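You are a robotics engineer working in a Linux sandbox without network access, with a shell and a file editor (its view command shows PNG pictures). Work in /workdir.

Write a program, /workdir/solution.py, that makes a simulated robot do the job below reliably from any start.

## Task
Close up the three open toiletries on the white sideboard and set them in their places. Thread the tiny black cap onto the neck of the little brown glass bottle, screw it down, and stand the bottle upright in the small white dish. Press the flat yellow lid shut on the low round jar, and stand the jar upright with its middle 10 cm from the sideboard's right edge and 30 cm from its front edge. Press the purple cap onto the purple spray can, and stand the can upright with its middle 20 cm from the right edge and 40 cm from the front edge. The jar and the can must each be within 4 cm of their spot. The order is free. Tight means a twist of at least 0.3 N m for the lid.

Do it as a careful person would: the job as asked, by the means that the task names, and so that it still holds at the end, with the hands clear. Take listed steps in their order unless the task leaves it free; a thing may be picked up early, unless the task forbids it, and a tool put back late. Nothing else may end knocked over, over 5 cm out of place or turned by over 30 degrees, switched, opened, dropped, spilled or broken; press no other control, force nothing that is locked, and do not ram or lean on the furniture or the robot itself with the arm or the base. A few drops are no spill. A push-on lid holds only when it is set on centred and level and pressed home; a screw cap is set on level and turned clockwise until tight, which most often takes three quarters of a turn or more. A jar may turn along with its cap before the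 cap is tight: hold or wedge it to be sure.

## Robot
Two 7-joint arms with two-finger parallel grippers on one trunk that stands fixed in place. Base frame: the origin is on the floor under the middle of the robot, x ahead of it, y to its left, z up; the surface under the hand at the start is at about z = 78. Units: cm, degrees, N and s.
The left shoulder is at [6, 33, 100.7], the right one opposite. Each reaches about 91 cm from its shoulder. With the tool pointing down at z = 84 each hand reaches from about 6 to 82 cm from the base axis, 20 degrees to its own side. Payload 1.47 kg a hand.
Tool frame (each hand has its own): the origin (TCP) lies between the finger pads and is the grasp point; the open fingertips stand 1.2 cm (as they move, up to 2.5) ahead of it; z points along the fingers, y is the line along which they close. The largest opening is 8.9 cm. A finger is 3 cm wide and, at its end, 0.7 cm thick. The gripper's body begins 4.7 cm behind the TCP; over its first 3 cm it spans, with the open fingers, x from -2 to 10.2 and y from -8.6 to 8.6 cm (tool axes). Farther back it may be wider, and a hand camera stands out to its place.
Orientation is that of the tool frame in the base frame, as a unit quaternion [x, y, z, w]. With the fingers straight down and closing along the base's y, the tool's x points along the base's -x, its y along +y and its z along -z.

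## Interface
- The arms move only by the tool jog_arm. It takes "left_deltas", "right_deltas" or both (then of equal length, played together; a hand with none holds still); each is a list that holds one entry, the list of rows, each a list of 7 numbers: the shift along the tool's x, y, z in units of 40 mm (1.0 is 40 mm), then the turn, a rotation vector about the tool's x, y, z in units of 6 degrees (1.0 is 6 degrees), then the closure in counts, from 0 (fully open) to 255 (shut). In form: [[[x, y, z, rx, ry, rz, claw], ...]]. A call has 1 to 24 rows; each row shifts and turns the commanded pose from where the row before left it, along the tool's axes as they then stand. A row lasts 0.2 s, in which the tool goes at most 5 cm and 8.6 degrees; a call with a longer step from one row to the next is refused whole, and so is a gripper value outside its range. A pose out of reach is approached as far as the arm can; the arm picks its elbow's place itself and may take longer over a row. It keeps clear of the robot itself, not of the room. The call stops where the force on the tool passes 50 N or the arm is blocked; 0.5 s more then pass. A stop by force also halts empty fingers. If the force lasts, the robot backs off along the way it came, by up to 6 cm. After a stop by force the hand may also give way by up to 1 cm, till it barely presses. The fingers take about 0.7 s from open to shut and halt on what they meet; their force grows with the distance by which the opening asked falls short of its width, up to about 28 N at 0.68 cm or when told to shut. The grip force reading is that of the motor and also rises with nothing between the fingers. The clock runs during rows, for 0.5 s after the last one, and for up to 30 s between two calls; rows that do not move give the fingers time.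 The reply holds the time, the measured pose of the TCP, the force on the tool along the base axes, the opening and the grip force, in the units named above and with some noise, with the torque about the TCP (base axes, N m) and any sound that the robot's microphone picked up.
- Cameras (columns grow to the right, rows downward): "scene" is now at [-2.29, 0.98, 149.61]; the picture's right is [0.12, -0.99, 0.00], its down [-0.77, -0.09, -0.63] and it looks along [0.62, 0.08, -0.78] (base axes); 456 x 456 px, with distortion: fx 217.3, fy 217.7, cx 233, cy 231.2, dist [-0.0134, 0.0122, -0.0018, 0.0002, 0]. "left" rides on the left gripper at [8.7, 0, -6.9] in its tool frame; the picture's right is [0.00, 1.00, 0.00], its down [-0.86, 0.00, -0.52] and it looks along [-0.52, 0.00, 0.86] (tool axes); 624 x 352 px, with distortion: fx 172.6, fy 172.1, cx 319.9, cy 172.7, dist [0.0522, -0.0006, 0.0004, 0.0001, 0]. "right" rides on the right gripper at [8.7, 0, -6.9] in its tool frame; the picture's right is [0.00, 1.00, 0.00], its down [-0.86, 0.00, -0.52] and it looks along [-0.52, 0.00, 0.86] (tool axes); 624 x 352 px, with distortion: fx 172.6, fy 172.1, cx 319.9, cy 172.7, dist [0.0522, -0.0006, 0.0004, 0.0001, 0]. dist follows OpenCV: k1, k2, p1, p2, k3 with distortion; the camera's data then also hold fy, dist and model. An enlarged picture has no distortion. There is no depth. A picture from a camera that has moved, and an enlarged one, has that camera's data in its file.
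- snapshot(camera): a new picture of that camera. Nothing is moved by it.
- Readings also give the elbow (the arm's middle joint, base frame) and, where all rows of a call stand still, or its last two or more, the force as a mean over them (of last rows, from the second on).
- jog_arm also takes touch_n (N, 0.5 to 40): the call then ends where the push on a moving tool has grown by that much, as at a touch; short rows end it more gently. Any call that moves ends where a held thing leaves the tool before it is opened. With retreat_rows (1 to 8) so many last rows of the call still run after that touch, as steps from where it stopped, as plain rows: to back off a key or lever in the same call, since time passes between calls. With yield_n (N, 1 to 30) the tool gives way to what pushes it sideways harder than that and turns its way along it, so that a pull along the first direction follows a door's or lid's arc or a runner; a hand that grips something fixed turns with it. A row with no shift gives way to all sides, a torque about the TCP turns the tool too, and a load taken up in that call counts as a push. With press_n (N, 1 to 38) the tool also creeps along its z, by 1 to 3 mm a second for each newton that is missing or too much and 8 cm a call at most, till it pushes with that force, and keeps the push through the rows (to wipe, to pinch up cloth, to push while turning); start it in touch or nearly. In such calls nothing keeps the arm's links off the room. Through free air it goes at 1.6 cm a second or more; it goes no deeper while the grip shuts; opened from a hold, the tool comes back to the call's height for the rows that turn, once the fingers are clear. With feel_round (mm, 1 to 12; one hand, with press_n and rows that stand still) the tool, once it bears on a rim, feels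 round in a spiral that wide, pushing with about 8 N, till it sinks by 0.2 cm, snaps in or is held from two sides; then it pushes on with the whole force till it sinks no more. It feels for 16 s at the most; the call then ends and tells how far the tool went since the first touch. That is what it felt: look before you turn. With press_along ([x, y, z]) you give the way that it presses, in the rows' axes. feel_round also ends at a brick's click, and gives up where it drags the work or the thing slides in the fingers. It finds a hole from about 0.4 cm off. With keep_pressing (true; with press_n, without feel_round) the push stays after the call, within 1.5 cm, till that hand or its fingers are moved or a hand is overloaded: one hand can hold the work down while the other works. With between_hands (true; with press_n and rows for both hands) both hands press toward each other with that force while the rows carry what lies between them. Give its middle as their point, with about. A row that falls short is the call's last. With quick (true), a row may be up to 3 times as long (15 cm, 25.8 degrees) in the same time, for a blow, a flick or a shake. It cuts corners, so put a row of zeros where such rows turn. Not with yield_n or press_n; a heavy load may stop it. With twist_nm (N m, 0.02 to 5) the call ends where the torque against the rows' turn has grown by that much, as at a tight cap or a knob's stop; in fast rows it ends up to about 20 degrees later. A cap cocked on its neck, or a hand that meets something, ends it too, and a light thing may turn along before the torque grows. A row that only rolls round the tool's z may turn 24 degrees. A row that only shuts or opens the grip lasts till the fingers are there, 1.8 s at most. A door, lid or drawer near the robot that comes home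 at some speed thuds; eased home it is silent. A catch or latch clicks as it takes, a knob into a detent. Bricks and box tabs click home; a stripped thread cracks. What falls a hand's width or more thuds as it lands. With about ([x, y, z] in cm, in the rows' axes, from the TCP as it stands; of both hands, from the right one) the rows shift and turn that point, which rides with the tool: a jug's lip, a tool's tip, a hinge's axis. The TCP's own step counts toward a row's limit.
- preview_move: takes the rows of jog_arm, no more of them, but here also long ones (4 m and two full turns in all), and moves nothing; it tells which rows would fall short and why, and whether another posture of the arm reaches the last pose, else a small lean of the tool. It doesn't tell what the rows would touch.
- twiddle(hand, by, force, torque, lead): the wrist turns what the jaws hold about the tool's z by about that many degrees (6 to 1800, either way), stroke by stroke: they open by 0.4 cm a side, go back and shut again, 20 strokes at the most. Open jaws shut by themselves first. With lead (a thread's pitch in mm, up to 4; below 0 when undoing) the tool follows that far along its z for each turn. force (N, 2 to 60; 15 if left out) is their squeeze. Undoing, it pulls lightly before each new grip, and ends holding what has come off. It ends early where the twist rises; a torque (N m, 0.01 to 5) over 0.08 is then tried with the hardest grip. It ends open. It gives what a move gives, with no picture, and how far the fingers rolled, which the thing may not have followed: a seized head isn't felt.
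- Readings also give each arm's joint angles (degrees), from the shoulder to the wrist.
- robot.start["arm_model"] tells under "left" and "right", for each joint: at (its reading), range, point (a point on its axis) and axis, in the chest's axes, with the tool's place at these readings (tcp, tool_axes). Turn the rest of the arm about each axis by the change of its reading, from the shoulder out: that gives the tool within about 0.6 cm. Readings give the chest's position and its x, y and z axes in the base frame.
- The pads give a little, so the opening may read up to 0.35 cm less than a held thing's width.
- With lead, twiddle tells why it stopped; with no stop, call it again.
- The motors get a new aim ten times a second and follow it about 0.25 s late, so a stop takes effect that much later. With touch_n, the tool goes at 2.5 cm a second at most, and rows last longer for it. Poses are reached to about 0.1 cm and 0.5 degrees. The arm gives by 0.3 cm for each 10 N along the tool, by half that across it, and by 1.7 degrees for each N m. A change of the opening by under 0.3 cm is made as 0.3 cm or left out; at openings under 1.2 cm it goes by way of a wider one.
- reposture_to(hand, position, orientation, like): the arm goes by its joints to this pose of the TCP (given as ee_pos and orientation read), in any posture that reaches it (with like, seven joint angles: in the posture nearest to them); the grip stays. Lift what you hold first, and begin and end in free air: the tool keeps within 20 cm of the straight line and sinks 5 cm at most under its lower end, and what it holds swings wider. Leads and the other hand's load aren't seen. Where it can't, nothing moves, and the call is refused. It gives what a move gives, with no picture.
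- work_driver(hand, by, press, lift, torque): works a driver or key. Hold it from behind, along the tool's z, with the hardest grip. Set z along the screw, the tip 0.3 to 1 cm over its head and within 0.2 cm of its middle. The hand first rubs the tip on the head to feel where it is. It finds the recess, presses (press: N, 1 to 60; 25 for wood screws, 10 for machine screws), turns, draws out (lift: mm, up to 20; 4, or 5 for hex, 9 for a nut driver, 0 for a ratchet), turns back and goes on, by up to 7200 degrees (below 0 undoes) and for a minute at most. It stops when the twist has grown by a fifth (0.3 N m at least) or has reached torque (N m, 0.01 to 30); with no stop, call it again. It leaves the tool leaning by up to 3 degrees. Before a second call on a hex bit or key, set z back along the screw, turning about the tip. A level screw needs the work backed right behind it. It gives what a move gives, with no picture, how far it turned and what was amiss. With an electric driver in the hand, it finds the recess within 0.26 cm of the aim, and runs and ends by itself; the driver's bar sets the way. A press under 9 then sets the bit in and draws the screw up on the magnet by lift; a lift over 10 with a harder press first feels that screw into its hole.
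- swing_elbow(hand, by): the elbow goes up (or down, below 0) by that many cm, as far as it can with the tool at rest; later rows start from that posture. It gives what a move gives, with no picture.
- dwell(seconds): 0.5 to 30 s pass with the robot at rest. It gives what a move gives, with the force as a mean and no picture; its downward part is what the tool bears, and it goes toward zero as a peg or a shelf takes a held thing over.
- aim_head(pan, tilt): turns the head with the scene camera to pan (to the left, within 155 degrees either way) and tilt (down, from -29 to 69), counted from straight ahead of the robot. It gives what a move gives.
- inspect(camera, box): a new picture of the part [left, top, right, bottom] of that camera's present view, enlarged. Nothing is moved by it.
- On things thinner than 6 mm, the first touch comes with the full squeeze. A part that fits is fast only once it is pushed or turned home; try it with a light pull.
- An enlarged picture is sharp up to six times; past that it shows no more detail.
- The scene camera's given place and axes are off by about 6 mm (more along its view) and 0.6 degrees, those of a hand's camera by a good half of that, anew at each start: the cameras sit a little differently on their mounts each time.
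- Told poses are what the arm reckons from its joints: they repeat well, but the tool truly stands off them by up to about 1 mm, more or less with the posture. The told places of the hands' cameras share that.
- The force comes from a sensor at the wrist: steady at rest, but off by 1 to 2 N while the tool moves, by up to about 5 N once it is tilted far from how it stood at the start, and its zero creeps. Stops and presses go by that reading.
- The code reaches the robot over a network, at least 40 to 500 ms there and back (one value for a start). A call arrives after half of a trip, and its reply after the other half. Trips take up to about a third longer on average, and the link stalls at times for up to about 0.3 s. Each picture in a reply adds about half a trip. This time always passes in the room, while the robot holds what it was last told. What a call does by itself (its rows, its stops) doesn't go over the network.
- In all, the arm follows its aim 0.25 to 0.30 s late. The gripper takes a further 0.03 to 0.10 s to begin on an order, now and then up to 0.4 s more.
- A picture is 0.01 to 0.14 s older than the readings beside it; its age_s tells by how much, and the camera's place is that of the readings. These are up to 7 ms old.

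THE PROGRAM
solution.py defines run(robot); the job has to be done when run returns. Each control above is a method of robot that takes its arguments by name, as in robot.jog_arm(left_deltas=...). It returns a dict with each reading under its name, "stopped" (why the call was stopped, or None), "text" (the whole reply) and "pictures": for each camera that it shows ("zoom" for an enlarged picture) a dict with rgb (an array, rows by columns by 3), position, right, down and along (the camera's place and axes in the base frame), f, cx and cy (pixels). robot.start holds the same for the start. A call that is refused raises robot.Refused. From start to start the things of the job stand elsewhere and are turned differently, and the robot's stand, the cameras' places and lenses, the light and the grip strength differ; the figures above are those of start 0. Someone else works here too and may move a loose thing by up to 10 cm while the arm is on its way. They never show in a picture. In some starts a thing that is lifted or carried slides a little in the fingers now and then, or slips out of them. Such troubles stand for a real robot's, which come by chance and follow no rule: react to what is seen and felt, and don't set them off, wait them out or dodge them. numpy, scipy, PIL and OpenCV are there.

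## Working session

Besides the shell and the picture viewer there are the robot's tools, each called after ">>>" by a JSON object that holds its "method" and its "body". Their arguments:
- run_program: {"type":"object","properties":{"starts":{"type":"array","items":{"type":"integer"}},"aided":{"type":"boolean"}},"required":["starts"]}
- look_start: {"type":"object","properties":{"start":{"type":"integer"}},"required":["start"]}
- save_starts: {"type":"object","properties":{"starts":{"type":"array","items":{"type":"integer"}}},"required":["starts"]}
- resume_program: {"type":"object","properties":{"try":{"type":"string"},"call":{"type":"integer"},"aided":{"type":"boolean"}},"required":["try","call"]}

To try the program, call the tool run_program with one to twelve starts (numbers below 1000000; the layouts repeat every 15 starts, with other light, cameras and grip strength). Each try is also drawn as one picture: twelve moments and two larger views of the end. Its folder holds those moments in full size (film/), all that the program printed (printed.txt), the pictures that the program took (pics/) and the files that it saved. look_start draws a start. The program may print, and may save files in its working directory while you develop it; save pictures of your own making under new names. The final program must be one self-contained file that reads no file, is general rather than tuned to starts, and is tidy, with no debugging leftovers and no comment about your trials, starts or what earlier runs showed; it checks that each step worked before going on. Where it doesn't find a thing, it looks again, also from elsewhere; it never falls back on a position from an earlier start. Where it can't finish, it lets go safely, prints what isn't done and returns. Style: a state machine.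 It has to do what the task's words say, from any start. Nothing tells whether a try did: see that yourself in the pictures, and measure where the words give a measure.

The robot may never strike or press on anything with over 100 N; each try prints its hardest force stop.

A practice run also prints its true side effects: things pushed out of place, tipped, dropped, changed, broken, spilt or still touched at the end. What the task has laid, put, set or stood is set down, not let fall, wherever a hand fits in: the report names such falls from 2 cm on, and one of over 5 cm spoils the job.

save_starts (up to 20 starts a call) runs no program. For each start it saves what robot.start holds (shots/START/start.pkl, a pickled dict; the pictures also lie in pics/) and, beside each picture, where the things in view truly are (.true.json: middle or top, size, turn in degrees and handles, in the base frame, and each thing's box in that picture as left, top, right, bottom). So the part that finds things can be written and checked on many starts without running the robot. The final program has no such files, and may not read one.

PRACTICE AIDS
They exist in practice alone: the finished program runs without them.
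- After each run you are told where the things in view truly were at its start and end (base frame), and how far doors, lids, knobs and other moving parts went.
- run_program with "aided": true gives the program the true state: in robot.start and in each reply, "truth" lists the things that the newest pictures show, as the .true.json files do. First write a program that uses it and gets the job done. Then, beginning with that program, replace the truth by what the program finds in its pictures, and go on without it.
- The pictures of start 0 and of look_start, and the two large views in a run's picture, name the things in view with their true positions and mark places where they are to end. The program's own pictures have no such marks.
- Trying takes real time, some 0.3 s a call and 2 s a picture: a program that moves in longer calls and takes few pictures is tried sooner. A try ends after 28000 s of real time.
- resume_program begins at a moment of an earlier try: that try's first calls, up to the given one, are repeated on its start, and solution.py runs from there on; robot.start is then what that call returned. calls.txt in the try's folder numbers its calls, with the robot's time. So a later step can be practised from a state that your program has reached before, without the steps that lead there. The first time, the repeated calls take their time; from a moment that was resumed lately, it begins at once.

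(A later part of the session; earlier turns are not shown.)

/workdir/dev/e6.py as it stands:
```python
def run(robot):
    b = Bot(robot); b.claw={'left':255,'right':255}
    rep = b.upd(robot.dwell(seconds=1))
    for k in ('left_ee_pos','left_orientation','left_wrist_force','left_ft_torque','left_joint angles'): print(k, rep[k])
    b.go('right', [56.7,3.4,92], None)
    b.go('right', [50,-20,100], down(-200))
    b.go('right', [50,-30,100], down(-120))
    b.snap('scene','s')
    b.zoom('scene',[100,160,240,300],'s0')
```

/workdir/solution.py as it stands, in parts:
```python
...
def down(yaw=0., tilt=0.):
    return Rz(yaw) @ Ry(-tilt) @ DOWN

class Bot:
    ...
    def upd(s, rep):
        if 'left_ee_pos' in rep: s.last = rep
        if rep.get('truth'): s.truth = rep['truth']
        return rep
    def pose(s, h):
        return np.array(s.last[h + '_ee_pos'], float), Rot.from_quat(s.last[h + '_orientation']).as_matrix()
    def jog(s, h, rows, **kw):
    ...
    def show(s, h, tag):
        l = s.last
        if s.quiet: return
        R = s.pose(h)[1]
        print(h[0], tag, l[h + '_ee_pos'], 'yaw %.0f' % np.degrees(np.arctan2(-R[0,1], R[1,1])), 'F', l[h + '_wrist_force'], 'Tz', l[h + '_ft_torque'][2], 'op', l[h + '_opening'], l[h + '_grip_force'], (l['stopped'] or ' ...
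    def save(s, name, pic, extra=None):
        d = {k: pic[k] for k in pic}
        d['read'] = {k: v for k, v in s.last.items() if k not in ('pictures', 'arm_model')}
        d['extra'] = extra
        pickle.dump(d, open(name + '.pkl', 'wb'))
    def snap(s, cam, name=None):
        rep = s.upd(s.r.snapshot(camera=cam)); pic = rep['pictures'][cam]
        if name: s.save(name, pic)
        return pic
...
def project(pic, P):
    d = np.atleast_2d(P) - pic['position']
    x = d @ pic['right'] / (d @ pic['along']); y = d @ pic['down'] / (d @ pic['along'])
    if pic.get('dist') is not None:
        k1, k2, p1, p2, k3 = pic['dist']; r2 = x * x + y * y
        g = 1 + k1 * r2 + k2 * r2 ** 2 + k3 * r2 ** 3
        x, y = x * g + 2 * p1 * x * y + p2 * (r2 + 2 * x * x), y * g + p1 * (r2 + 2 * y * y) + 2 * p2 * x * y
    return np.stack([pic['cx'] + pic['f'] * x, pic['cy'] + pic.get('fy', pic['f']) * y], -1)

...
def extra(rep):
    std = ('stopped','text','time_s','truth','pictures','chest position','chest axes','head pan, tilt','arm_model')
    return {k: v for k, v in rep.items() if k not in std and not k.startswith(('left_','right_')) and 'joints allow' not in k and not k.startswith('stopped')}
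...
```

```bash
mkdir -p /workdir/dev/parts && cd /workdir/dev/parts && cat > p0_head.py <<'E'
"""Closes the bottle, the jar and the spray can on the sideboard and stands them in their places.

A state machine (class Job) picks the next step that can be done, looks at the thing again just before
touching it, and checks every step by sight, sound or feel.  Units: cm, degrees, N; base frame.
"""
import enum
import itertools
import math
from dataclasses import dataclass, replace

import cv2
import numpy as np
from scipy import ndimage, optimize
from scipy.spatial.transform import Rotation

TOP = 78.0                  # height of the sideboard's top
TRAVEL_Z = TOP + 22.0       # an empty hand at this height clears everything on it
SPOTS = {"jar": (30.0, 10.0), "can": (40.0, 20.0)}      # from the front edge, from the right edge
LID_OF = {"jar": "yellow lid", "can": "purple cap", "bottle": "black cap"}
UP = np.array([0.0, 0.0, 1.0])


class Trouble(Exception):
    """A step did not go as expected."""


E
cat > p1_things.py <<'E'
# ---------------------------------------------------------------------------------------------- things

@dataclass(frozen=True)
class Shape:
    """A round thing standing upright."""
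    radius: float
    height: float
    width: float            # between the pads, where it is gripped
    grip: float             # height of the fingertips over its foot when it is gripped from above


SHAPES = {
    "yellow lid": Shape(3.6, 1.0, 7.2, 0.15),
    "purple cap": Shape(2.4, 4.3, 4.7, 1.0),
    "black cap": Shape(1.2, 1.8, 2.35, 0.25),
    "jar": Shape(3.2, 4.9, 6.4, 2.2),
    "can": Shape(2.4, 15.4, 4.8, 9.8),
    "bottle": Shape(1.6, 8.0, 3.15, 2.6),
    "dish": Shape(5.5, 2.4, 11.0, 0.0),
    "closed jar": Shape(3.6, 5.3, 7.2, 2.6),
    "closed can": Shape(2.4, 16.6, 4.8, 10.8),
    "closed bottle": Shape(1.6, 8.4, 3.15, 2.8),
}
SEAT = {"jar": 4.3, "can": 12.3, "bottle": 6.6}     # height of the lid's lower edge when it is home
DISH_FLOOR = 1.1


@dataclass
class Thing:
    name: str
    xy: np.ndarray = None       # None while it has not been found
    foot: float = TOP
    closed: bool = False
    placed: bool = False

    @property
    def kind(self):
        return "closed " + self.name if self.closed else self.name

    @property
    def shape(self):
        return SHAPES[self.kind]

    @property
    def base(self):
        return np.array([*self.xy, self.foot])


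@dataclass
class Board:
    """The sideboard's top: its front right corner, its axes, and the low clutter on it."""
    corner: np.ndarray
    inward: np.ndarray          # from the front edge to the back
    depth: float
    clutter: np.ndarray         # rows of x, y, radius, top

    @property
    def axes(self):
        return np.array([self.inward, [-self.inward[1], self.inward[0]]])

    def spot(self, from_front, from_right):
        return self.corner + np.array([from_front, from_right]) @ self.axes

    def local(self, xy):
        return (np.asarray(xy) - self.corner) @ self.axes.T


E
cat > p2_arm.py <<'E'
# ------------------------------------------------------------------------------------------------ arms

FULL_OPENING = 8.87
SHUT = 255


@dataclass(frozen=True)
class Pose:
    """A tool pose: fingers down, leant by tilt about their closing line, then turned by yaw about z."""
    pos: np.ndarray
    yaw: float
    tilt: float = 0.0

    @property
    def axes(self):
        turn = Rotation.from_euler("ZY", [self.yaw, -self.tilt], degrees=True)
        return turn.as_matrix() @ np.diag([-1.0, 1.0, -1.0])

    def moved(self, shift):
        return replace(self, pos=self.pos + shift)

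    def at_height(self, z):
        return replace(self, pos=np.array([*self.pos[:2], z]))

    def toward(self, other, share):
        return Pose(*(a + (b - a) * share for a, b in
                      ((self.pos, other.pos), (self.yaw, other.yaw), (self.tilt, other.tilt))))


def tip_reach(opening):
    """How far the fingertips stand ahead of the TCP."""
    return float(np.interp(opening, [0, 1.9, 3.3, 4.7, 6.1, 7.5, 8.87], [2.45, 2.54, 2.48, 2.36, 2.09, 1.73, 1.21]))


class Link:
    """The robot, with its newest readings and the sounds heard since they were last cleared."""

    def __init__(self, robot):
        self.robot = robot
        self.reading = robot.start
        self.heard = ""

    def call(self, control, **arguments):
        try:
            reply = getattr(self.robot, control)(**arguments)
        except self.robot.Refused as refusal:
            raise Trouble(f"{control} was refused: {refusal}") from None
        if "left_ee_pos" in reply:
            self.reading = reply
        self.heard += " " + str(reply.get("heard", ""))
        return reply


class Arm:
    """One arm.  Keeps the pose last commanded, since jog_arm takes steps from there."""

    WRIST_BACK, WRIST_OFFSET, STRETCH = 24.7, 7.6, 62.0

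    def __init__(self, link, side):
        self.link, self.side = link, side
        self.sign = 1 if side == "left" else -1
        start = link.robot.start
        self.shoulder = np.array(start["chest position"]) + start["arm_model"][side]["point"][0]
        self.claw = 0
        self.held = None            # the Thing in the fingers
        self.held_at = None         # the middle of its foot, in tool axes
        self.mount = np.zeros(6)    # correction to the told pose of the hand's camera
        self.aim_pos, self.aim_axes = self.measured()
        self.pose = Pose(self.aim_pos, 0.0)
        self.adopt_reading()
        spin = self.read("joint angles")[6] + 180
        self.pose = replace(self.pose, yaw=self.pose.yaw + 360 * round(
            (self.bearing(self.aim_pos) + self.sign * spin - self.pose.yaw) / 360))

    def read(self, name):
        return self.link.reading[f"{self.side}_{name}"]

    def measured(self):
        return np.array(self.read("ee_pos"), float), Rotation.from_quat(self.read("orientation")).as_matrix()

    def adopt_reading(self):
        """Takes the measured pose for the commanded one, as the robot does after a stop."""
        self.aim_pos, self.aim_axes = self.measured()
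        axes = self.aim_axes
        yaw = math.degrees(math.atan2(-axes[0, 1], axes[1, 1]))
        yaw += 360 * round((self.pose.yaw - yaw) / 360)
        self.pose = Pose(self.aim_pos, yaw, math.degrees(math.atan2(-axes[2, 0], -axes[2, 2])))

    def bearing(self, pos):
        return math.degrees(math.atan2(pos[1] - self.shoulder[1], pos[0] - self.shoulder[0]))

    def pose_at(self, pos, spin, tilt=0.0):
        """The pose whose last joint is spin degrees from where the camera faces the arm's own shoulder."""
        return Pose(np.array(pos, float), self.bearing(pos) + self.sign * spin, tilt)

    def reaches(self, pose):
        along = pose.axes[:, 2]
        out = pose.pos - self.WRIST_BACK * along - self.shoulder
        ahead = out @ along
        aside = np.linalg.norm(out - ahead * along) - self.WRIST_OFFSET
        return 24.0 < math.hypot(ahead, aside) < self.STRETCH

    def jog(self, rows, **options):
        return self.link.call("jog_arm", **{f"{self.side}_deltas": [rows]}, **options)

    def move(self, *path, step=4.0, turn=8.0, **options):
        """Goes through the poses in straight lines.  True if a stop that was asked for ended the move."""
        poses, last = [], self.pose
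        for pose in path:
            swing = math.hypot(pose.yaw - last.yaw, pose.tilt - last.tilt)
            count = max(1, math.ceil(max(np.linalg.norm(pose.pos - last.pos) / step, swing / turn)))
            poses += [last.toward(pose, (i + 1) / count) for i in range(count)]
            last = pose
        for first in range(0, len(poses), 24):
            rows, pos, axes = [], self.aim_pos, self.aim_axes
            for pose in poses[first:first + 24]:
                spin = Rotation.from_matrix(axes.T @ pose.axes).as_rotvec(degrees=True)
                rows.append([*(axes.T @ (pose.pos - pos) / 4.0).tolist(), *(spin / 6.0).tolist(), self.claw])
                pos, axes = pose.pos, pose.axes
            stopped = self.jog(rows, **options)["stopped"]
            self.pose, self.aim_pos, self.aim_axes = pose, pos, axes
            short = np.linalg.norm(self.measured()[0] - pos)
            if stopped or short > 0.5 or "press_n" in options:
                self.adopt_reading()
            self.check_hold()
            if stopped and "as was asked" in stopped:
                return True
            if stopped or (short > 0.5 and "press_n" not in options):
                raise Trouble(f"the {self.side} arm did not get there: {stopped or 'it fell short'}")
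        return False

    def press(self, force, rows=5, **options):
        reply = self.jog([[0.0] * 6 + [self.claw]] * rows, press_n=force, **options)
        self.adopt_reading()
        self.check_hold()
        return reply

    def set_claw(self, claw):
        self.claw = claw
        self.jog([[0.0] * 6 + [claw]])

    def open_to(self, opening):
        self.held = None
        self.set_claw(int(np.clip(round(SHUT * (1 - opening / FULL_OPENING)), 0, SHUT)))

    def grip(self, thing):
        self.set_claw(SHUT)
        if abs(self.read("opening") - thing.shape.width) > 0.35:
            raise Trouble(f"the fingers closed to {self.read('opening')} cm on the {thing.name}")
        pos, axes = self.measured()
        self.held, self.held_at = thing, axes.T @ (thing.base - pos) * [1, 0, 1]

    def check_hold(self):
        if self.held and self.read("opening") < self.held.shape.width - 0.6:
            thing, self.held = self.held, None
            thing.xy = None
            raise Trouble(f"the {thing.name} left the fingers")

    def pose_for(self, foot, like):
        """The pose, turned as like, that brings the held thing's foot to the given point."""
        return replace(like, pos=np.asarray(foot) - like.axes @ self.held_at)

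    def travel(self, goal):
        """Empty-handed: up, across and down.  The hand turns at the end that is nearer its shoulder."""
        here = self.pose.at_height(max(self.pose.pos[2], TRAVEL_Z))
        there = goal.at_height(max(goal.pos[2], TRAVEL_Z))
        nearer = np.linalg.norm(here.pos - self.shoulder) < np.linalg.norm(there.pos - self.shoulder)
        middle = here.toward(there, 0.3 if nearer else 0.7)
        turned = there if nearer else here
        self.move(here, replace(turned, pos=middle.pos), there, goal)

    def park(self):
        rest = self.pose_at(self.shoulder + [27.0, 6.0 * self.sign, 10.0], 150.0)
        if np.linalg.norm(self.pose.pos - rest.pos) > 2:
            self.travel(rest)


E
cat > p4_plan.py <<'E'
# -------------------------------------------------------------------------------------------- planning

HOLD_YAW, HOLD_TILT, HOLD_HEIGHT, HOLD_AHEAD = 90.0, -80.0, 4.5, 1.2    # the hand that steadies the bottle
SCREW_YAW, SCREW_STROKE = -270.0, 60.0      # the screwing hand keeps its flat side to that hand's camera


def box_points(xs, ys, zs):
    grid = [np.linspace(a, b, max(2, math.ceil((b - a) / 1.5) + 1)) for a, b in (xs, ys, zs)]
    points = np.array(list(itertools.product(*grid)))
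    return points[np.any((points == points.min(0)) | (points == points.max(0)), axis=1)]


HAND_BODY = np.vstack([box_points((-2.9, 2.9), (-5.4, 5.4), (-8.0, -4.6)),
                       box_points((-3.8, 3.8), (-5.2, 5.2), (-14.5, -9.5)),
                       box_points((-3.8, 3.8), (-4.5, 4.5), (-28.0, -16.0))[::3],
                       box_points((-5.4, -4.0), (-2.0, 2.0), (-11.6, -7.4)),
                       box_points((7.4, 11.1), (-1.4, 1.4), (-9.4, -5.8)),
                       box_points((4.5, 6.5), (-0.5, 0.5), (-11.0, -9.0))])


def finger_points(opening):
    inner, tip, knee = opening / 2, tip_reach(opening), 5.6 + 0.34 * opening
    finger = np.vstack([box_points((-1.5, 1.5), (inner, inner + 0.7), (tip - 1.3, tip)),
                        box_points((-1.5, 1.5), (inner, inner + 1.5), (tip - 5.5, tip - 1.3)),
                        [(x, inner + 1.5 + s * (knee - inner - 1.5), tip - 3.3 - s * 3.6)
                         for x in (-1.2, 1.2) for s in (0.33, 0.67, 1.0)]])
    return np.vstack([finger, finger * [1, -1, 1]])


def gap_to(points, cylinders):
    """The least distance from the points to upright cylinders (rows of x, y, radius, top)."""
    if not len(cylinders):
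        return 99.0
    points = points[points[:, 2] < cylinders[:, 3].max() + 4.0]
    aside = np.hypot(points[:, :1] - cylinders[:, 0], points[:, 1:2] - cylinders[:, 1]) - cylinders[:, 2]
    return float(np.maximum(aside, points[:, 2:] - cylinders[:, 3]).min(initial=4.0))


def opening_for(thing):
    return min(FULL_OPENING, thing.shape.width + 2.4)


def grip_pose(arm, thing, xy, foot, spin, tilt):
    """The tool pose that has the thing between the middles of the pads."""
    tip = tip_reach(thing.shape.width)
    pose = arm.pose_at([*xy, foot + thing.shape.grip + 1.5], spin, tilt)
    return pose.moved(-(tip - 1.5) * pose.axes[:, 2])


def holding_pose(xy):
    pose = Pose(np.array([*xy, TOP + HOLD_HEIGHT]), HOLD_YAW, HOLD_TILT)
    return pose.moved(-HOLD_AHEAD * pose.axes[:, 2] * [1, 1, 0])


@dataclass
class Step:
    """One thing to be taken up and either set down or put on its container."""
    thing: Thing
    arm: Arm
    take: Pose
    put: Pose
    target: np.ndarray          # where its foot is to go
    onto: Thing = None          # the container, for a lid
    final: bool = False         # the target is the thing's place


class Planner:
    """Chooses hands, grips, spots and routes that keep clear of everything else."""

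    LEAST_GAP, GOOD_GAP = 0.8, 2.5

    def __init__(self, arms, things, board):
        self.arms, self.things, self.board = arms, things, board

    def cylinders(self, *but):
        rows = [[*t.xy, t.shape.radius, t.foot + t.shape.height] for t in self.things.values()
                if t.xy is not None and not any(t is other for other in but)]
        return np.vstack([np.reshape(rows, (-1, 4)), self.board.clutter])

    def hand_gap(self, pose, opening, cylinders):
        body = pose.pos + HAND_BODY @ pose.axes.T
        fingers = pose.pos + finger_points(opening) @ pose.axes.T
        to_wall = self.board.depth - self.board.local(body[:, :2])[:, 0].max()
        return min(gap_to(np.vstack([body, fingers]), cylinders), to_wall)

    def room_at(self, xy, thing, *but):
        return gap_to(np.array([[*xy, TOP]]), self.cylinders(thing, *but)) - thing.shape.radius

    def best_grip(self, arm, thing, xy, foot, tilt, *but, lift=TRAVEL_Z):
        """(merit, pose) of the best way to have the thing in the fingers at this point, or None."""
        cylinders = self.cylinders(thing, *but)
        found = []
        for spin in np.arange(45.0, 316.0, 15.0):
            pose = grip_pose(arm, thing, xy, foot, spin, tilt)
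            if arm.reaches(pose) and arm.reaches(pose.at_height(lift)):
                gap = self.hand_gap(pose, opening_for(thing), cylinders)
                if gap >= self.LEAST_GAP:
                    found.append((min(gap, self.GOOD_GAP) - abs(spin - 180) / 300, pose))
        return max(found, key=lambda f: f[0], default=None)

    def transfer(self, thing, target, *but, onto=None, arms=None, final=False):
        """The best step that takes the thing to the target, or None."""
        found = []
        for arm in arms or self.arms:
            for tilt in (0.0,) if onto else (0.0, -15.0, -25.0, -35.0, -45.0, -55.0):
                put = self.best_grip(arm, thing, target[:2], target[2], tilt, *but)
                take = put and self.best_grip(arm, thing, thing.xy, thing.foot, tilt)
                if take:
                    stretch = max(np.linalg.norm(p.pos - arm.shoulder) for _, p in (take, put))
                    found.append((take[0] + put[0] + tilt / 25 - stretch / 30,
                                  Step(thing, arm, take[1], put[1], np.array(target), onto, final)))
        return max(found, key=lambda f: f[0], default=(0, None))[1]

    def close(self, container):
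        lid = self.things[LID_OF[container.name]]
        seat = container.base + SEAT[container.name] * UP
        if container.name != "bottle":
            return self.transfer(lid, seat, container, onto=container)
        step = self.can_screw_at(container.xy) and self.transfer(lid, seat, container, onto=container,
                                                                 arms=self.arms[1:])
        return replace(step, put=replace(step.put, yaw=SCREW_YAW)) if step else None

    def can_screw_at(self, xy):
        """Whether both hands have room at a bottle standing here."""
        bottle, cap = self.things["bottle"], self.things["black cap"]
        from_front = self.board.local(xy)[0]
        if not (42.0 <= xy[0] <= 58.0 and -10.0 <= xy[1] <= 10.0 and from_front > 6.0):
            return False
        others = self.cylinders(bottle, cap)
        hold = holding_pose(xy)
        forearm = hold.pos + box_points((-14.0, 4.0), (18.0, 34.0), (5.0, 8.0))
        screws = [Pose(np.array([*xy, TOP + 9.0]), SCREW_YAW + s * SCREW_STROKE) for s in (-0.5, 0.0, 0.5)]
        return min(gap_to(forearm, others), self.hand_gap(hold, opening_for(bottle), others),
                   *(self.hand_gap(pose, 3.5, others) for pose in screws)) > 1.5

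    def place_of(self, container):
        if container.name == "bottle":
            return self.things["dish"].base + DISH_FLOOR * UP
        return np.array([*self.board.spot(*SPOTS[container.name]), TOP])

    def place(self, container):
        target = self.place_of(container)
        but = [self.things["dish"]] if container.name == "bottle" else []
        for shift in ((0, 0), (-1.5, 0), (0, -1.5), (0, 1.5), (1.5, 0))[:1 if but else None]:
            if self.room_at(target[:2] + shift, container, *but) > 1.0:
                step = self.transfer(container, target + [*shift, 0], final=True)
                if step:
                    return step
        return None

    def shift(self, thing, useful):
        """A step that takes the thing to the nearest free spot for which useful() then holds, or None."""
        home = thing.xy
        places = [self.place_of(self.things[name])[:2] for name in SPOTS if name != thing.name]
        spots = [self.board.spot(a, b) for a in np.arange(9.0, 40.0, 3.0) for b in np.arange(12.0, 64.0, 3.0)]
        spots = [xy for xy in spots if np.linalg.norm(xy - home) > 2.0 and self.room_at(xy, thing) > 1.5
                 and min(np.linalg.norm(xy - place) for place in places) > 12.0]
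        spots.sort(key=lambda xy: np.linalg.norm(xy - home) - 6 * self.room_at(xy, thing))
        for xy in spots:
            thing.xy = xy
            good = useful()
            thing.xy = home
            step = good and self.transfer(thing, [*xy, TOP])
            if step:
                return step
        return None

    def next_step(self):
        """The next thing that can be done, else a move that makes room for one, else None."""
        can, jar, bottle = (self.things[name] for name in ("can", "jar", "bottle"))
        pending = [c for c in (can, jar, bottle) if not c.placed]
        for container in pending:
            step = self.advance(container)
            if step:
                return step
        for container in pending:
            lid = self.things.get(LID_OF[container.name])
            movable = [lid] if container.closed else [container, lid]
            for thing in [t for t in movable + [c for c in pending if c is not container] if t]:
                step = self.graspable(thing) and self.shift(thing, lambda: self.advance(container))
                if step:
                    return step
        for thing in pending:
            step = self.graspable(thing) and self.shift(thing, lambda: True)
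            if step:
                return step
        return None

    def advance(self, container):
        return self.place(container) if container.closed else self.close(container)

    def graspable(self, thing):
        return self.transfer(thing, thing.base) is not None

    def route(self, arm, goal, *but):
        """Poses that carry the held thing to above the goal pose, as low as there is room for."""
        thing, start = arm.held, arm.pose
        cylinders = self.cylinders(thing, *but)
        spread = cylinders + [0, 0, thing.shape.radius + 0.7, 0]
        below = (start.axes @ arm.held_at)[2]
        across = np.cross(goal.pos - start.pos, UP)
        across /= max(np.linalg.norm(across), 1e-6)

        def clear(a, b):
            count = 2 + int(max(np.linalg.norm(b.pos - a.pos) / 2, abs(b.yaw - a.yaw) / 10))
            for share in np.linspace(0, 1, count):
                pose = a.toward(b, share)
                foot = pose.pos + pose.axes @ arm.held_at
                if (self.board.local(foot[:2]).min() < 4.0 or not arm.reaches(pose)
                        or gap_to(foot[None], spread) < 0.3
                        or self.hand_gap(pose, thing.shape.width, cylinders) < self.LEAST_GAP):
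                    return False
            return True

        for height in (1.4, 3.6, 6.5, 9.5, 18.0):
            z = max(TOP + height - below, start.pos[2] + 1.2)
            a, b = start.at_height(z), goal.at_height(z)
            for aside in (0, 5, -5, 10, -10, 16, -16):
                middle = a.toward(b, 0.5).moved(across * aside)
                for via in (middle, replace(middle, yaw=a.yaw), replace(middle, yaw=b.yaw)):
                    if clear(a, via) and clear(via, b):
                        return [a, via, b]
        raise Trouble(f"there is no clear way for the {thing.name}")


E
cat > p5_job.py <<'E'
# ------------------------------------------------------------------------------------------------- job

class State(enum.Enum):
    SURVEY = enum.auto()
    CALIBRATE = enum.auto()
    CHOOSE = enum.auto()
    APPROACH = enum.auto()
    TAKE = enum.auto()
    CARRY = enum.auto()
    SET_DOWN = enum.auto()
    STEADY_BOTTLE = enum.auto()
    SET_LID_ON = enum.auto()
    PRESS_LID = enum.auto()
    SCREW_CAP = enum.auto()
    RECOVER = enum.auto()
    FINISH = enum.auto()


class Job:
    """The state machine.  Each state is the method of its name and returns the next state."""

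    MOST_TROUBLES = 12
    TIGHT = 0.42            # N m

    def __init__(self, robot):
        self.link = Link(robot)
        self.left, self.right = self.arms = [Arm(self.link, "left"), Arm(self.link, "right")]
        self.things = {name: Thing(name) for name in (*LID_OF, *LID_OF.values(), "dish")}
        self.eyes = Eyes(self.link)
        self.planner = self.step = None
        self.calibrated = False
        self.troubles = 0

    def run(self):
        state = State.SURVEY
        while state:
            try:
                state = getattr(self, state.name.lower())()
            except Trouble as trouble:
                print(f"{state.name}: {trouble}")
                self.troubles += 1
                state = State.RECOVER if self.troubles < 2 else None

    def survey(self):
        for arm in self.arms:
            arm.park()
        board = self.eyes.survey(self.things)
        self.planner = Planner(self.arms, self.things, board)
        return State.CHOOSE if self.calibrated else State.CALIBRATE

    def calibrate(self):
        lid = self.things["yellow lid"]
        for arm in self.arms:
            for k, (z, spin) in enumerate([(22, 60), (22, 180), (22, 300), (7, 300), (7, 180), (7, 60)]):
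                pose = arm.pose_at([*lid.xy, TOP + z], spin)
                if z < 20 and min(self.planner.hand_gap(replace(pose, yaw=y), FULL_OPENING, self.planner.cylinders()) for y in range(0, 360, 20)) < 1:
                    break
                if not arm.reaches(pose): continue
                arm.move(pose) if k else arm.travel(pose)
                self.eyes.sight(arm, lid, f"cal{arm.side}")
            arm.park()
        self.calibrated = True
        return State.CHOOSE

    def choose(self):
        if all(self.things[name].placed for name in LID_OF):
            return State.FINISH
        self.step = self.planner.next_step()
        if not self.step:
            raise Trouble("no step can be done")
        s = self.step
        print(f"STEP {s.thing.kind} {s.arm.side} take {s.take.pos.round(1)} {s.take.yaw:.0f} {s.take.tilt} put {s.put.pos.round(1)} {s.put.yaw:.0f} t={self.link.reading['time_s']}")
        return State.APPROACH

    def approach(self):
        step, arm, thing = self.step, self.step.arm, self.step.thing
        for other in self.arms:
            if other is not arm:
                other.park()
        arm.open_to(opening_for(thing))
        planned = thing.xy
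        arm.travel(step.take.at_height(TRAVEL_Z))
        self.eyes.sight(arm, thing, "high")
        if np.linalg.norm(thing.xy - planned) > 2.0:
            print("MOVED", thing.name, planned, thing.xy)
            return State.SURVEY
        take = step.take.moved([*(thing.xy - planned), 0])
        arm.move(take.moved((thing.shape.height - thing.shape.grip + 3.0) * UP))
        self.eyes.sight(arm, thing, "low")
        if np.linalg.norm(thing.xy - planned) > 2.0:
            print("MOVED low", thing.name, planned, thing.xy)
            return State.SURVEY
        step.take = step.take.moved([*(thing.xy - planned), 0])
        return State.TAKE

    def take(self):
        step, arm, thing = self.step, self.step.arm, self.step.thing
        arm.move(step.take.at_height(arm.pose.pos[2]))
        if arm.move(step.take, step=0.5, touch_n=5):
            raise Trouble(f"the hand met something on its way down to the {thing.name}")
        arm.grip(thing)
        self.eyes.held(arm, "taken")
        return State.CARRY

    def carry(self):
        step, arm = self.step, self.step.arm
        put = arm.pose_for(step.target, step.put)
        if step.onto:
            outward = put.axes[:, 0]
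            beside = step.onto.shape.radius + step.thing.shape.radius + 2.0
            put = put.moved(outward * (beside + 5.0) if step.onto.name == "bottle" else -outward * beside)
        path = self.planner.route(arm, put)
        print("  route", [(p.pos.round(1).tolist(), round(p.yaw)) for p in path])
        arm.move(path[0], step=1.0)
        self.eyes.held(arm, "lifted")
        arm.move(*path[1:], step=2.0, turn=6.0)
        self.eyes.held(arm, "carried")
        if not step.onto:
            return State.SET_DOWN
        return State.STEADY_BOTTLE if step.onto.name == "bottle" else State.SET_LID_ON

    def set_down(self):
        step, arm, thing = self.step, self.step.arm, self.step.thing
        put = arm.pose_for(step.target, step.put)
        if not arm.move(put.moved(-0.8 * UP), step=0.25, touch_n=3):
            raise Trouble(f"the {thing.name} met nothing to stand on")
        print("  down at", (arm.pose.pos - put.pos).round(2))
        thing.xy, thing.foot = step.target[:2], step.target[2]
        arm.open_to(opening_for(thing))
        arm.move(arm.pose.moved((thing.shape.height - thing.shape.grip + 3.0) * UP), step=2.0)
        self.eyes.sight(arm, thing, "set")
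        thing.placed = step.final
        return State.CHOOSE

    def steady_bottle(self):
        bottle = self.step.onto
        self.left.open_to(opening_for(bottle))
        self.left.travel(holding_pose(bottle.xy).moved(8.0 * UP))
        self.eyes.sight(self.left, bottle, "hold")
        hold = holding_pose(bottle.xy)
        self.left.move(hold.moved(8.0 * UP))
        if self.left.move(hold, step=0.5, touch_n=6):
            raise Trouble("the left hand met something on its way down to the bottle")
        self.left.grip(bottle)
        return State.SET_LID_ON

    def set_lid_on(self):
        step, arm, container = self.step, self.step.arm, self.step.onto
        aside, above = {"jar": (5.5, 2.0), "can": (4.0, 1.5), "bottle": (0.0, 3.5)}[container.name]
        view = arm.pose_for(container.base + (container.shape.height + above) * UP, step.put)
        view = view.moved(-aside * view.axes[:, 0])
        arm.move(arm.pose.at_height(max(view.pos[2], arm.pose.pos[2])), view, step=2.0)
        self.eyes.sight(arm, container, "under")
        self.eyes.held(arm, "view")
        home = arm.pose_for(container.base + SEAT[container.name] * UP, step.put)
        arm.move(home.at_height(arm.pose.pos[2]), step=2.0)
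        arm.move(home.moved((container.shape.height - SEAT[container.name] + 0.6) * UP), step=1.0)
        arm.move(home.moved(-0.3 * UP), step=0.15, touch_n=3)
        step.put = home
        print("  lid rests at", (arm.pose.pos - home.pos).round(2))
        return State.SCREW_CAP if container.name == "bottle" else State.PRESS_LID

    def press_lid(self):
        step, arm, container = self.step, self.step.arm, self.step.onto
        self.link.heard = ""
        for force in (8, 13, 17):
            arm.press(force)
            print("  press", force, (arm.pose.pos - step.put.pos).round(2), self.link.heard, arm.read("wrist_force"))
            if "snap" in self.link.heard:
                break
        arm.open_to(opening_for(step.thing))
        arm.move(arm.pose.moved((step.thing.shape.height + 3.0) * UP), step=2.0)
        container.closed = True
        del self.things[step.thing.name]
        self.eyes.sight(arm, container, "closed")
        return State.CHOOSE

    def screw_cap(self):
        step, arm, bottle = self.step, self.step.arm, self.step.onto
        cap = step.thing
        if arm.pose.pos[2] - step.put.pos[2] > 0.8:
            reply = arm.press(8, rows=3, feel_round=3)
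            print("  feel", reply["stopped"], (arm.pose.pos - step.put.pos).round(2))
        centre = step.put.at_height(arm.pose.pos[2])
        arm.move(centre)
        turned = 0.0
        for stroke in range(10):
            before = arm.pose
            end = replace(centre, yaw=SCREW_YAW - SCREW_STROKE / 2).at_height(before.pos[2])
            tight = arm.move(end, turn=4.0, press_n=4, twist_nm=self.TIGHT)
            turned += before.yaw - arm.pose.yaw
            print("  stroke", round(turned), (arm.pose.pos - step.put.pos).round(2), arm.read("ft_torque"), arm.read("wrist_force"), tight, self.link.heard)
            if tight:
                break
            arm.open_to(cap.shape.width + 1.0)
            arm.move(replace(step.put, yaw=SCREW_YAW + SCREW_STROKE / 2).moved(0.2 * UP))
            arm.set_claw(SHUT)
        arm.open_to(cap.shape.width + 1.5)
        arm.move(replace(arm.pose, yaw=SCREW_YAW).moved(6.0 * UP), step=2.0)
        bottle.closed = True
        del self.things[cap.name]
        self.eyes.sight(arm, bottle, "screwed")
        arm.move(arm.pose.moved(12.0 * arm.pose.axes[:, 0]))
        arm.park()
        self.left.open_to(opening_for(bottle))
        self.left.move(self.left.pose.moved(8.0 * UP), step=2.0)
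        self.eyes.sight(self.left, bottle, "released")
        return State.CHOOSE

    def recover(self):
        return None

    def finish(self):
        for arm in self.arms:
            arm.park()
        self.eyes.survey(self.things)
        print("done", self.link.reading["time_s"])
        return None


def run(robot):
    Job(robot).run()
E
cat > p3_truth.py <<'E'
import pickle
def _project(pic, P):
    d = np.atleast_2d(P) - pic['position']
    x = d @ pic['right'] / (d @ pic['along']); y = d @ pic['down'] / (d @ pic['along'])
    if pic.get('dist') is not None:
        k1, k2, p1, p2, k3 = pic['dist']; r2 = x * x + y * y
        g = 1 + k1 * r2 + k2 * r2 ** 2 + k3 * r2 ** 3
        x, y = x * g + 2 * p1 * x * y + p2 * (r2 + 2 * x * x), y * g + p1 * (r2 + 2 * y * y) + 2 * p2 * x * y
    return np.stack([pic['cx'] + pic['f'] * x, pic['cy'] + pic.get('fy', pic['f']) * y], -1)
def _truth(rep):
    out = {}
    for t in rep.get('truth', []):
        if 'size' not in t: continue
        n = t['name']
        if n == 'lid':
            s = sorted(t['size'])
            n = 'yellow lid' if s[-1] > 6.5 else 'purple cap' if s[-1] > 4 else 'black cap'
        else: n = n.split()[-1]
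        out.setdefault(n, t)
    return out
class Eyes:
    def __init__(s, link):
        s.link = link; s.n = 0; s.T = _truth(link.robot.start); s.told = dict(link.robot.start['pictures']); s.start = link.robot.start
    def note(s):
        for n, t in _truth(s.link.reading).items(): s.T[n] = t
    def shoot(s, cam, pts, tag, arm=None):
        if arm:
            p0 = np.array(s.start[cam + '_ee_pos']); R0 = Rotation.from_quat(s.start[cam + '_orientation']).as_matrix()
            p, R = arm.measured(); M = R @ R0.T; c = s.start['pictures'][cam]
            pic = dict(c, position=p + M @ (c['position'] - p0), right=M @ c['right'], down=M @ c['down'], along=M @ c['along'])
        else: pic = s.told[cam]
        H, W = pic['rgb'].shape[:2]
        uv = _project(pic, pts); lo = np.clip(uv.min(0), 0, [W - 20, H - 20]); hi = np.clip(uv.max(0), 20, [W, H])
        rep = s.link.call('inspect', camera=cam, box=[int(lo[0]), int(lo[1]), int(hi[0]), int(hi[1])])
        s.note(); s.n += 1
        d = dict(rep['pictures']['zoom']); d['truth'] = dict(s.T); d['fresh'] = list(_truth(rep)); d['read'] = {k: v for k, v in rep.items() if k not in ('pictures', 'truth')}; d['cam'] = cam
        pickle.dump(d, open(f'{s.n:03d}_{tag}.pkl'.replace(' ', ''), 'wb'))
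    def survey(s, things):
        s.link.call('aim_head', pan=0, tilt=52)
        s.told['scene'] = s.link.call('snapshot', camera='scene')['pictures']['scene']; s.note()
        s.shoot('scene', np.array([[x, y, 78] for x in (28, 105) for y in (-42, 42)]), 'scene')
        for n, t in things.items(): t.xy = np.array(s.T[n]['centre'][:2])
        top = s.T['top']['top'] if 'top' in s.T else [68, 45]
        corner = np.array([top[0] - 33.2, top[1] - 75.])
        clutter = np.array([[corner[0] + a, corner[1] + b, 3, 82.5] for a in np.arange(27, 49, 3) for b in (64, 78.6)])
        return Board(corner, np.array([1., 0]), 66.4, clutter)
    def cloud(s, foot, shape, m):
        return np.array([foot + [a * (shape.radius + m), b * (shape.radius + m), z] for a in (-1, 1) for b in (-1, 1) for z in (0, shape.height)])
    def sight(s, arm, thing, tag):
        s.shoot(arm.side, s.cloud(thing.base, thing.shape, 8 if tag == 'high' else 1.5), f'{tag}_{thing.kind}', arm)
        t = s.T[thing.name]
        if t['tilt'] > 10: raise Trouble(f'{thing.name} tipped {t}')
        thing.xy = np.array(t['centre'][:2])
    def held(s, arm, tag):
        p, R = arm.measured()
        if arm.held.name in LID_OF.values() and tag in ('taken', 'view') or tag == 'carried':
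            s.shoot(arm.side, s.cloud(p + R @ arm.held_at, arm.held.shape, 1.0), f'held{tag}_{arm.held.kind}', arm)
        s.note(); t = s.T[arm.held.name]
        h = {'yellow lid': 0.95}.get(arm.held.name, SHAPES[arm.held.name].height)
        at = R.T @ (np.array(t['centre']) - [0, 0, h / 2] - p)
        if np.abs(at - arm.held_at).max() > 0.16 or t['tilt'] > 1: print('  SLID', tag, arm.held.name, (at - arm.held_at).round(2), 'tilt', t['tilt'], arm.read('opening'))
        if tag == 'view' and np.abs(at - arm.held_at).max() > 0.12: arm.held_at = at
E
cat p0_head.py p1_things.py p2_arm.py p3_truth.py p4_plan.py p5_job.py > /workdir/solution.py
cat > /workdir/dev/t_plan.py <<'E'
import sys,time,json,pickle
sys.path.insert(0,'/workdir'); from solution import *
class Rb: pass
for s in range(15):
    r=Rb(); r.start=pickle.load(open(f'/workdir/shots/{s}/start.pkl','rb'))
    T={}
    for c in ['scene','right','left']:
        for t in json.load(open(f'/workdir/shots/{s}/pics/000_{c}.true.json'))['things']:
            if 'size' not in t: continue
            n=t['name']; n={2.4:'black cap',4.8:'purple cap',7.2:'yellow lid'}[t['size'][0]] if n=='lid' else n.split()[-1]
            T[n]=t
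    link=Link(r); arms=[Arm(link,'left'),Arm(link,'right')]
    things={n:Thing(n,np.array(T[n]['centre'][:2])) for n in (*LID_OF,*LID_OF.values(),'dish')}
    corner=things['yellow lid'].xy-[11.2,20]
    clutter = np.array([[corner[0] + a, corner[1] + b, 3, 82.5] for a in np.arange(27, 49, 3) for b in (64, 78.6)])
    P=Planner(arms,things,Board(corner,np.array([1.,0]),66.4,clutter))
    out=[]; t0=time.time()
    for i in range(14):
        if all(things[n].placed for n in LID_OF): break
        st=P.next_step()
        if not st: out.append('STUCK'); break
        out.append(f"{st.thing.kind}[{st.arm.side[0]} {st.take.tilt:.0f}]"+('' if st.onto or st.final else f"->{st.target[:2].round()}"))
        if st.onto: st.onto.closed=True; del things[st.thing.name]
        else: st.thing.xy=st.target[:2]; st.thing.foot=st.target[2]; st.thing.placed=st.final
    print(s,'%.1fs'%(time.time()-t0),' | '.join(out))
E
cd /workdir/dev && python3 t_plan.py
```

```text
0 1.6s yellow lid[r 0] | can[l 0]->[47. 30.] | purple cap[l 0] | closed can[r -25] | bottle[l 0]->[53.  6.] | black cap[r 0] | closed bottle[l -55] | STUCK
1 0.8s purple cap[l 0] | closed can[r -25] | yellow lid[r 0] | STUCK
2 1.5s purple cap[l 0] | closed can[r -25] | yellow lid[r 0] | bottle[l 0]->[48.  9.] | black cap[r 0] | closed bottle[l -15] | STUCK
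3 1.5s purple cap[l 0] | closed can[r -25] | yellow lid[r 0] | bottle[l 0]->[58.  4.] | black cap[r 0] | closed bottle[r -25] | STUCK
4 1.5s purple cap[l 0] | closed can[r 0] | yellow lid[r 0] | bottle[l 0]->[43.  3.] | black cap[r 0] | closed bottle[l -35] | STUCK
5 1.3s purple cap[l 0] | closed can[r 0] | yellow lid[r 0] | bottle[l 0]->[43.  9.] | black cap[r 0] | closed bottle[l -15] | STUCK
6 1.2s purple cap[l 0] | closed can[r -25] | yellow lid[r 0] | bottle[l 0]->[53.  9.] | black cap[r 0] | closed bottle[l -35] | STUCK
7 13.6s yellow lid[r 0] | can[l -15]->[68. 16.] | purple cap[l 0] | closed can[r -35] | bottle[l 0]->[53.  4.] | black cap[r 0] | closed bottle[l 0]->[50.  4.] | closed bottle[l 0]->[47.  4.] | closed bottle[l 0]->[44.  4.] | closed bottle[l 0]->[44.  1.] | closed bottle[r 0]->[44. -2.] | closed bottle[r 0]->[44. -5.] | closed bottle[r 0]->[44. -8.] | closed bottle[r 0]->[ 44. -11.]
8 1.0s purple cap[l 0] | closed can[r -25] | yellow lid[r 0] | bottle[l 0]->[53.  9.] | black cap[r 0] | closed bottle[l -25] | STUCK
9 1.2s purple cap[l 0] | closed can[r -15] | yellow lid[r 0] | bottle[r -15]->[57. -6.] | black cap[r 0] | closed bottle[l -15] | STUCK
10 1.4s purple cap[l 0] | closed can[r -15] | yellow lid[r 0] | bottle[r 0]->[ 49. -10.] | black cap[r 0] | closed bottle[r -35] | STUCK
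11 1.1s purple cap[l 0] | closed can[r 0] | yellow lid[r 0] | bottle[r -15]->[ 52. -10.] | black cap[r 0] | closed bottle[r -35] | STUCK
12 1.5s purple cap[l 0] | closed can[r 0] | yellow lid[r 0] | bottle[l 0]->[43.  0.] | black cap[r 0] | closed bottle[l -35] | STUCK
13 1.2s purple cap[l 0] | closed can[r -35] | yellow lid[r 0] | bottle[r 0]->[57. -5.] | black cap[r 0] | closed bottle[l -25] | STUCK
14 1.0s purple cap[l 0] | closed can[r -25] | yellow lid[r 0] | bottle[r -25]->[56. -3.] | black cap[r 0] | closed bottle[l -25] | STUCK
```

```bash
cd /workdir/dev/parts && python3 - <<'E'
import re
s=open('p2_arm.py').read()
s=s.replace("WRIST_BACK, WRIST_OFFSET, STRETCH = 24.7, 7.6, 62.0","WRIST_BACK, WRIST_OFFSET, LONGEST = 24.7, 7.6, 64.0")
s=s.replace('''    def reaches(self, pose):
        along = pose.axes[:, 2]
        out = pose.pos - self.WRIST_BACK * along - self.shoulder
        ahead = out @ along
        aside = np.linalg.norm(out - ahead * along) - self.WRIST_OFFSET
        return 24.0 < math.hypot(ahead, aside) < self.STRETCH
''','''    def wrist(self, pose):
        """Where the forearm ends when the tool has this pose."""
        along = pose.axes[:, 2]
        back = pose.pos - self.WRIST_BACK * along
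        inward = self.shoulder - back - (self.shoulder - back) @ along * along
        return back + self.WRIST_OFFSET * inward / np.linalg.norm(inward)

    def stretch(self, pose):
        return float(np.linalg.norm(self.wrist(pose) - self.shoulder))

    def reaches(self, pose):
        return 24.0 < self.stretch(pose) < self.LONGEST
''')
s=s.replace('''    @property
    def axes(self):
        turn = Rotation.from_euler("ZY", [self.yaw, -self.tilt], degrees=True)
        return turn.as_matrix() @ np.diag([-1.0, 1.0, -1.0])
''','''    @property
    def axes(self):
        cy, sy, ct, st = (f(math.radians(a)) for a in (self.yaw, self.tilt) for f in (math.cos, math.sin))
        return np.array([[-cy * ct, -sy, cy * st], [-sy * ct, cy, sy * st], [-st, 0.0, -ct]])
''')
open('p2_arm.py','w').write(s)
s=open('p4_plan.py').read()
s=s.replace("def finger_points(opening):","@functools.cache\ndef finger_points(opening):")
s=s.replace('''def gap_to(points, cylinders):
    """The least distance from the points to upright cylinders (rows of x, y, radius, top)."""
    if not len(cylinders):
        return 99.0
    points = points[points[:, 2] < cylinders[:, 3].max() + 4.0]
    aside = np.hypot(points[:, :1] - cylinders[:, 0], points[:, 1:2] - cylinders[:, 1]) - cylinders[:, 2]
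    return float(np.maximum(aside, points[:, 2:] - cylinders[:, 3]).min(initial=4.0))
''','''def gap_to(points, cylinders, enough=3.0):
    """The least distance from the points to upright cylinders (rows of x, y, radius, top), up to enough."""
    low, high = points.min(0) - enough, points.max(0) + enough
    x, y, radius, top = cylinders.T
    near = (x + radius > low[0]) & (x - radius < high[0]) & (y + radius > low[1]) & (y - radius < high[1])
    x, y, radius, top = cylinders[near & (top > low[2])].T
    points = points[points[:, 2] < top.max(initial=0.0) + enough]
    aside = np.hypot(points[:, :1] - x, points[:, 1:2] - y) - radius
    return float(np.maximum(aside, points[:, 2:] - top).min(initial=enough))
''')
s=s.replace('''    def hand_gap(self, pose, opening, cylinders):
        body = pose.pos + HAND_BODY @ pose.axes.T
        fingers = pose.pos + finger_points(opening) @ pose.axes.T
        to_wall = self.board.depth - self.board.local(body[:, :2])[:, 0].max()
        return min(gap_to(np.vstack([body, fingers]), cylinders), to_wall)

    def room_at(self, xy, thing, *but):
        return gap_to(np.array([[*xy, TOP]]), self.cylinders(thing, *but)) - thing.shape.radius
''','''    def hand_gap(self, arm, pose, opening, cylinders):
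        """The room round the hand and the forearm at this pose."""
        hand = pose.pos + np.vstack([HAND_BODY, finger_points(opening)]) @ pose.axes.T
        to_wall = self.board.depth - self.board.local(hand[:, :2])[:, 0].max()
        wrist = arm.wrist(pose)
        forearm = wrist + np.linspace(0, 0.6, 12)[:, None] * (arm.shoulder - wrist)
        return min(gap_to(hand, cylinders), gap_to(forearm, cylinders, 9.0) - 6.0, to_wall)

    def room_at(self, xy, thing, *but):
        radius = thing.shape.radius
        return gap_to(np.array([[*xy, TOP]]), self.cylinders(thing, *but), radius + 5.0) - radius
''')
s=s.replace("def best_grip(self, arm, thing, xy, foot, tilt, *but, lift=TRAVEL_Z):","def best_grip(self, arm, thing, xy, foot, tilt, *but):")
s=s.replace('''            if arm.reaches(pose) and arm.reaches(pose.at_height(lift)):
                gap = self.hand_gap(pose, opening_for(thing), cylinders)
                if gap >= self.LEAST_GAP:
                    found.append((min(gap, self.GOOD_GAP) - abs(spin - 180) / 300, pose))''','''            if arm.reaches(pose) and arm.reaches(pose.at_height(TRAVEL_Z)):
                gap = self.hand_gap(arm, pose, opening_for(thing), cylinders)
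                strain = max(arm.stretch(pose), arm.stretch(pose.at_height(TRAVEL_Z)), 60.0) - 60.0
                if gap >= self.LEAST_GAP:
                    found.append((min(gap, self.GOOD_GAP) - abs(spin - 180) / 200 - strain / 4, pose))''')
s=s.replace("(0.0, -15.0, -25.0, -35.0, -45.0, -55.0)","self.TILTS")
s=s.replace("    LEAST_GAP, GOOD_GAP = 0.8, 2.5\n","    LEAST_GAP, GOOD_GAP = 0.8, 2.5\n    TILTS = (0.0, -15.0, -25.0, -35.0, -45.0, -55.0, -62.0)\n")
s=s.replace('''                    stretch = max(np.linalg.norm(p.pos - arm.shoulder) for _, p in (take, put))
                    found.append((take[0] + put[0] + tilt / 25 - stretch / 30,''','''                    found.append((take[0] + put[0] + tilt / 30 - arm.stretch(put[1]) / 100,''')
s=s.replace('''self.hand_gap(hold, opening_for(bottle), others),
                   *(self.hand_gap(pose, 3.5, others)''','''self.hand_gap(left, hold, opening_for(bottle), others),
                   *(self.hand_gap(right, pose, 3.5, others)''')
s=s.replace('''        others = self.cylinders(bottle, cap)
''','''        left, right = self.arms
        others = self.cylinders(bottle, cap)
''')
s=s.replace("self.hand_gap(pose, thing.shape.width, cylinders)","self.hand_gap(arm, pose, thing.shape.width, cylinders)")
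s=s.replace('''                if step:
                    return step
        return None

    def shift(''','''                if step and not self.blocks_others(container, step.target[:2]):
                    return step
        return None

    def blocks_others(self, container, xy):
        """Whether the container, standing here, would leave the hands no room at another one's place."""
        home, container.xy = container.xy, xy
        others = [self.things[name] for name in LID_OF if name != container.name]
        loose = [t for t in self.things.values() if t is not container and not t.placed and t.name != "dish"]

        def can_be_placed(other):
            target, closed = self.place_of(other), replace(other, closed=True)
            return any(self.best_grip(arm, closed, target[:2], target[2], tilt, *loose)
                       for tilt in self.TILTS for arm in self.arms)

        blocked = not all(other.placed or can_be_placed(other) for other in others)
        container.xy = home
        return blocked

    def shift(''')
open('p4_plan.py','w').write(s)
s=open('p0_head.py').read().replace("import enum\n","import enum\nimport functools\n"); open('p0_head.py','w').write(s)
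s=open('p5_job.py').read().replace("self.planner.hand_gap(replace","self.planner.hand_gap(arm, replace"); open('p5_job.py','w').write(s)
E
cat p0_head.py p1_things.py p2_arm.py p3_truth.py p4_plan.py p5_job.py > /workdir/solution.py; cd .. && python3 t_plan.py | sed -e 's/closed /c./g' -e 's/yellow lid/Y/g' -e 's/purple cap/P/g' -e 's/black cap/B/g'
```

```text
0 1.1s Y[r 0] | c.jar[r 0] | can[l 0]->[47. 30.] | P[l 0] | c.can[r -25] | bottle[l 0]->[56.  0.] | B[r 0] | c.bottle[l -55]
1 0.5s P[l 0] | c.can[r -25] | Y[r 0] | c.jar[r -15] | bottle[l -55]->[58. -8.] | B[r 0] | c.bottle[l -35]
2 0.7s P[l 0] | c.can[r -25] | Y[r 0] | c.jar[r 0] | bottle[l 0]->[48.  9.] | B[r 0] | c.bottle[l -15]
3 0.6s P[l 0] | c.can[r -25] | Y[r 0] | c.jar[r 0] | bottle[l 0]->[58.  7.] | B[r 0] | c.bottle[r -35]
4 0.7s P[l 0] | c.can[r 0] | Y[r 0] | c.jar[r 0] | bottle[l 0]->[43.  0.] | B[r 0] | c.bottle[l -35]
5 0.7s P[l 0] | c.can[r 0] | Y[r 0] | c.jar[r 0] | bottle[l 0]->[52.  0.] | B[r 0] | c.bottle[l -15]
6 1.3s P[l 0] | c.can[r -25] | Y[r 0] | c.jar[r 0] | bottle[l 0]->[53.  9.] | B[r 0] | c.bottle[l -35]
7 1.3s P[l 0] | c.can[r -35] | Y[r 0] | c.jar[r 0] | bottle[l 0]->[53.  7.] | B[r 0] | c.bottle[r -55]
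8 1.1s P[l 0] | c.can[r -25] | Y[r 0] | c.jar[r 0] | bottle[l 0]->[56.  0.] | B[r 0] | c.bottle[l -25]
9 1.1s P[l 0] | c.can[r -15] | Y[r 0] | c.jar[r -15] | bottle[r -25]->[57. -6.] | B[r 0] | c.bottle[l -25]
10 0.8s P[l 0] | c.can[r -15] | Y[r 0] | c.jar[r 0] | bottle[r 0]->[ 49. -10.] | B[r 0] | c.bottle[r -25]
11 0.7s P[l 0] | c.can[r 0] | Y[r 0] | c.jar[r 0] | bottle[r -15]->[ 52. -10.] | B[r 0] | c.bottle[r -45]
12 0.8s P[r 0] | c.can[r 0] | Y[r 0] | c.jar[r 0] | bottle[r 0]->[43. -3.] | B[r 0] | c.bottle[l -35]
13 1.3s P[l 0] | c.can[r -35] | Y[r 0] | c.jar[r 0] | bottle[r 0]->[57. -5.] | B[r 0] | c.bottle[l -25]
14 0.6s P[l 0] | c.can[r -25] | Y[r 0] | c.jar[r 0] | bottle[r -25]->[56. -6.] | B[r 0] | c.bottle[l -25]
```

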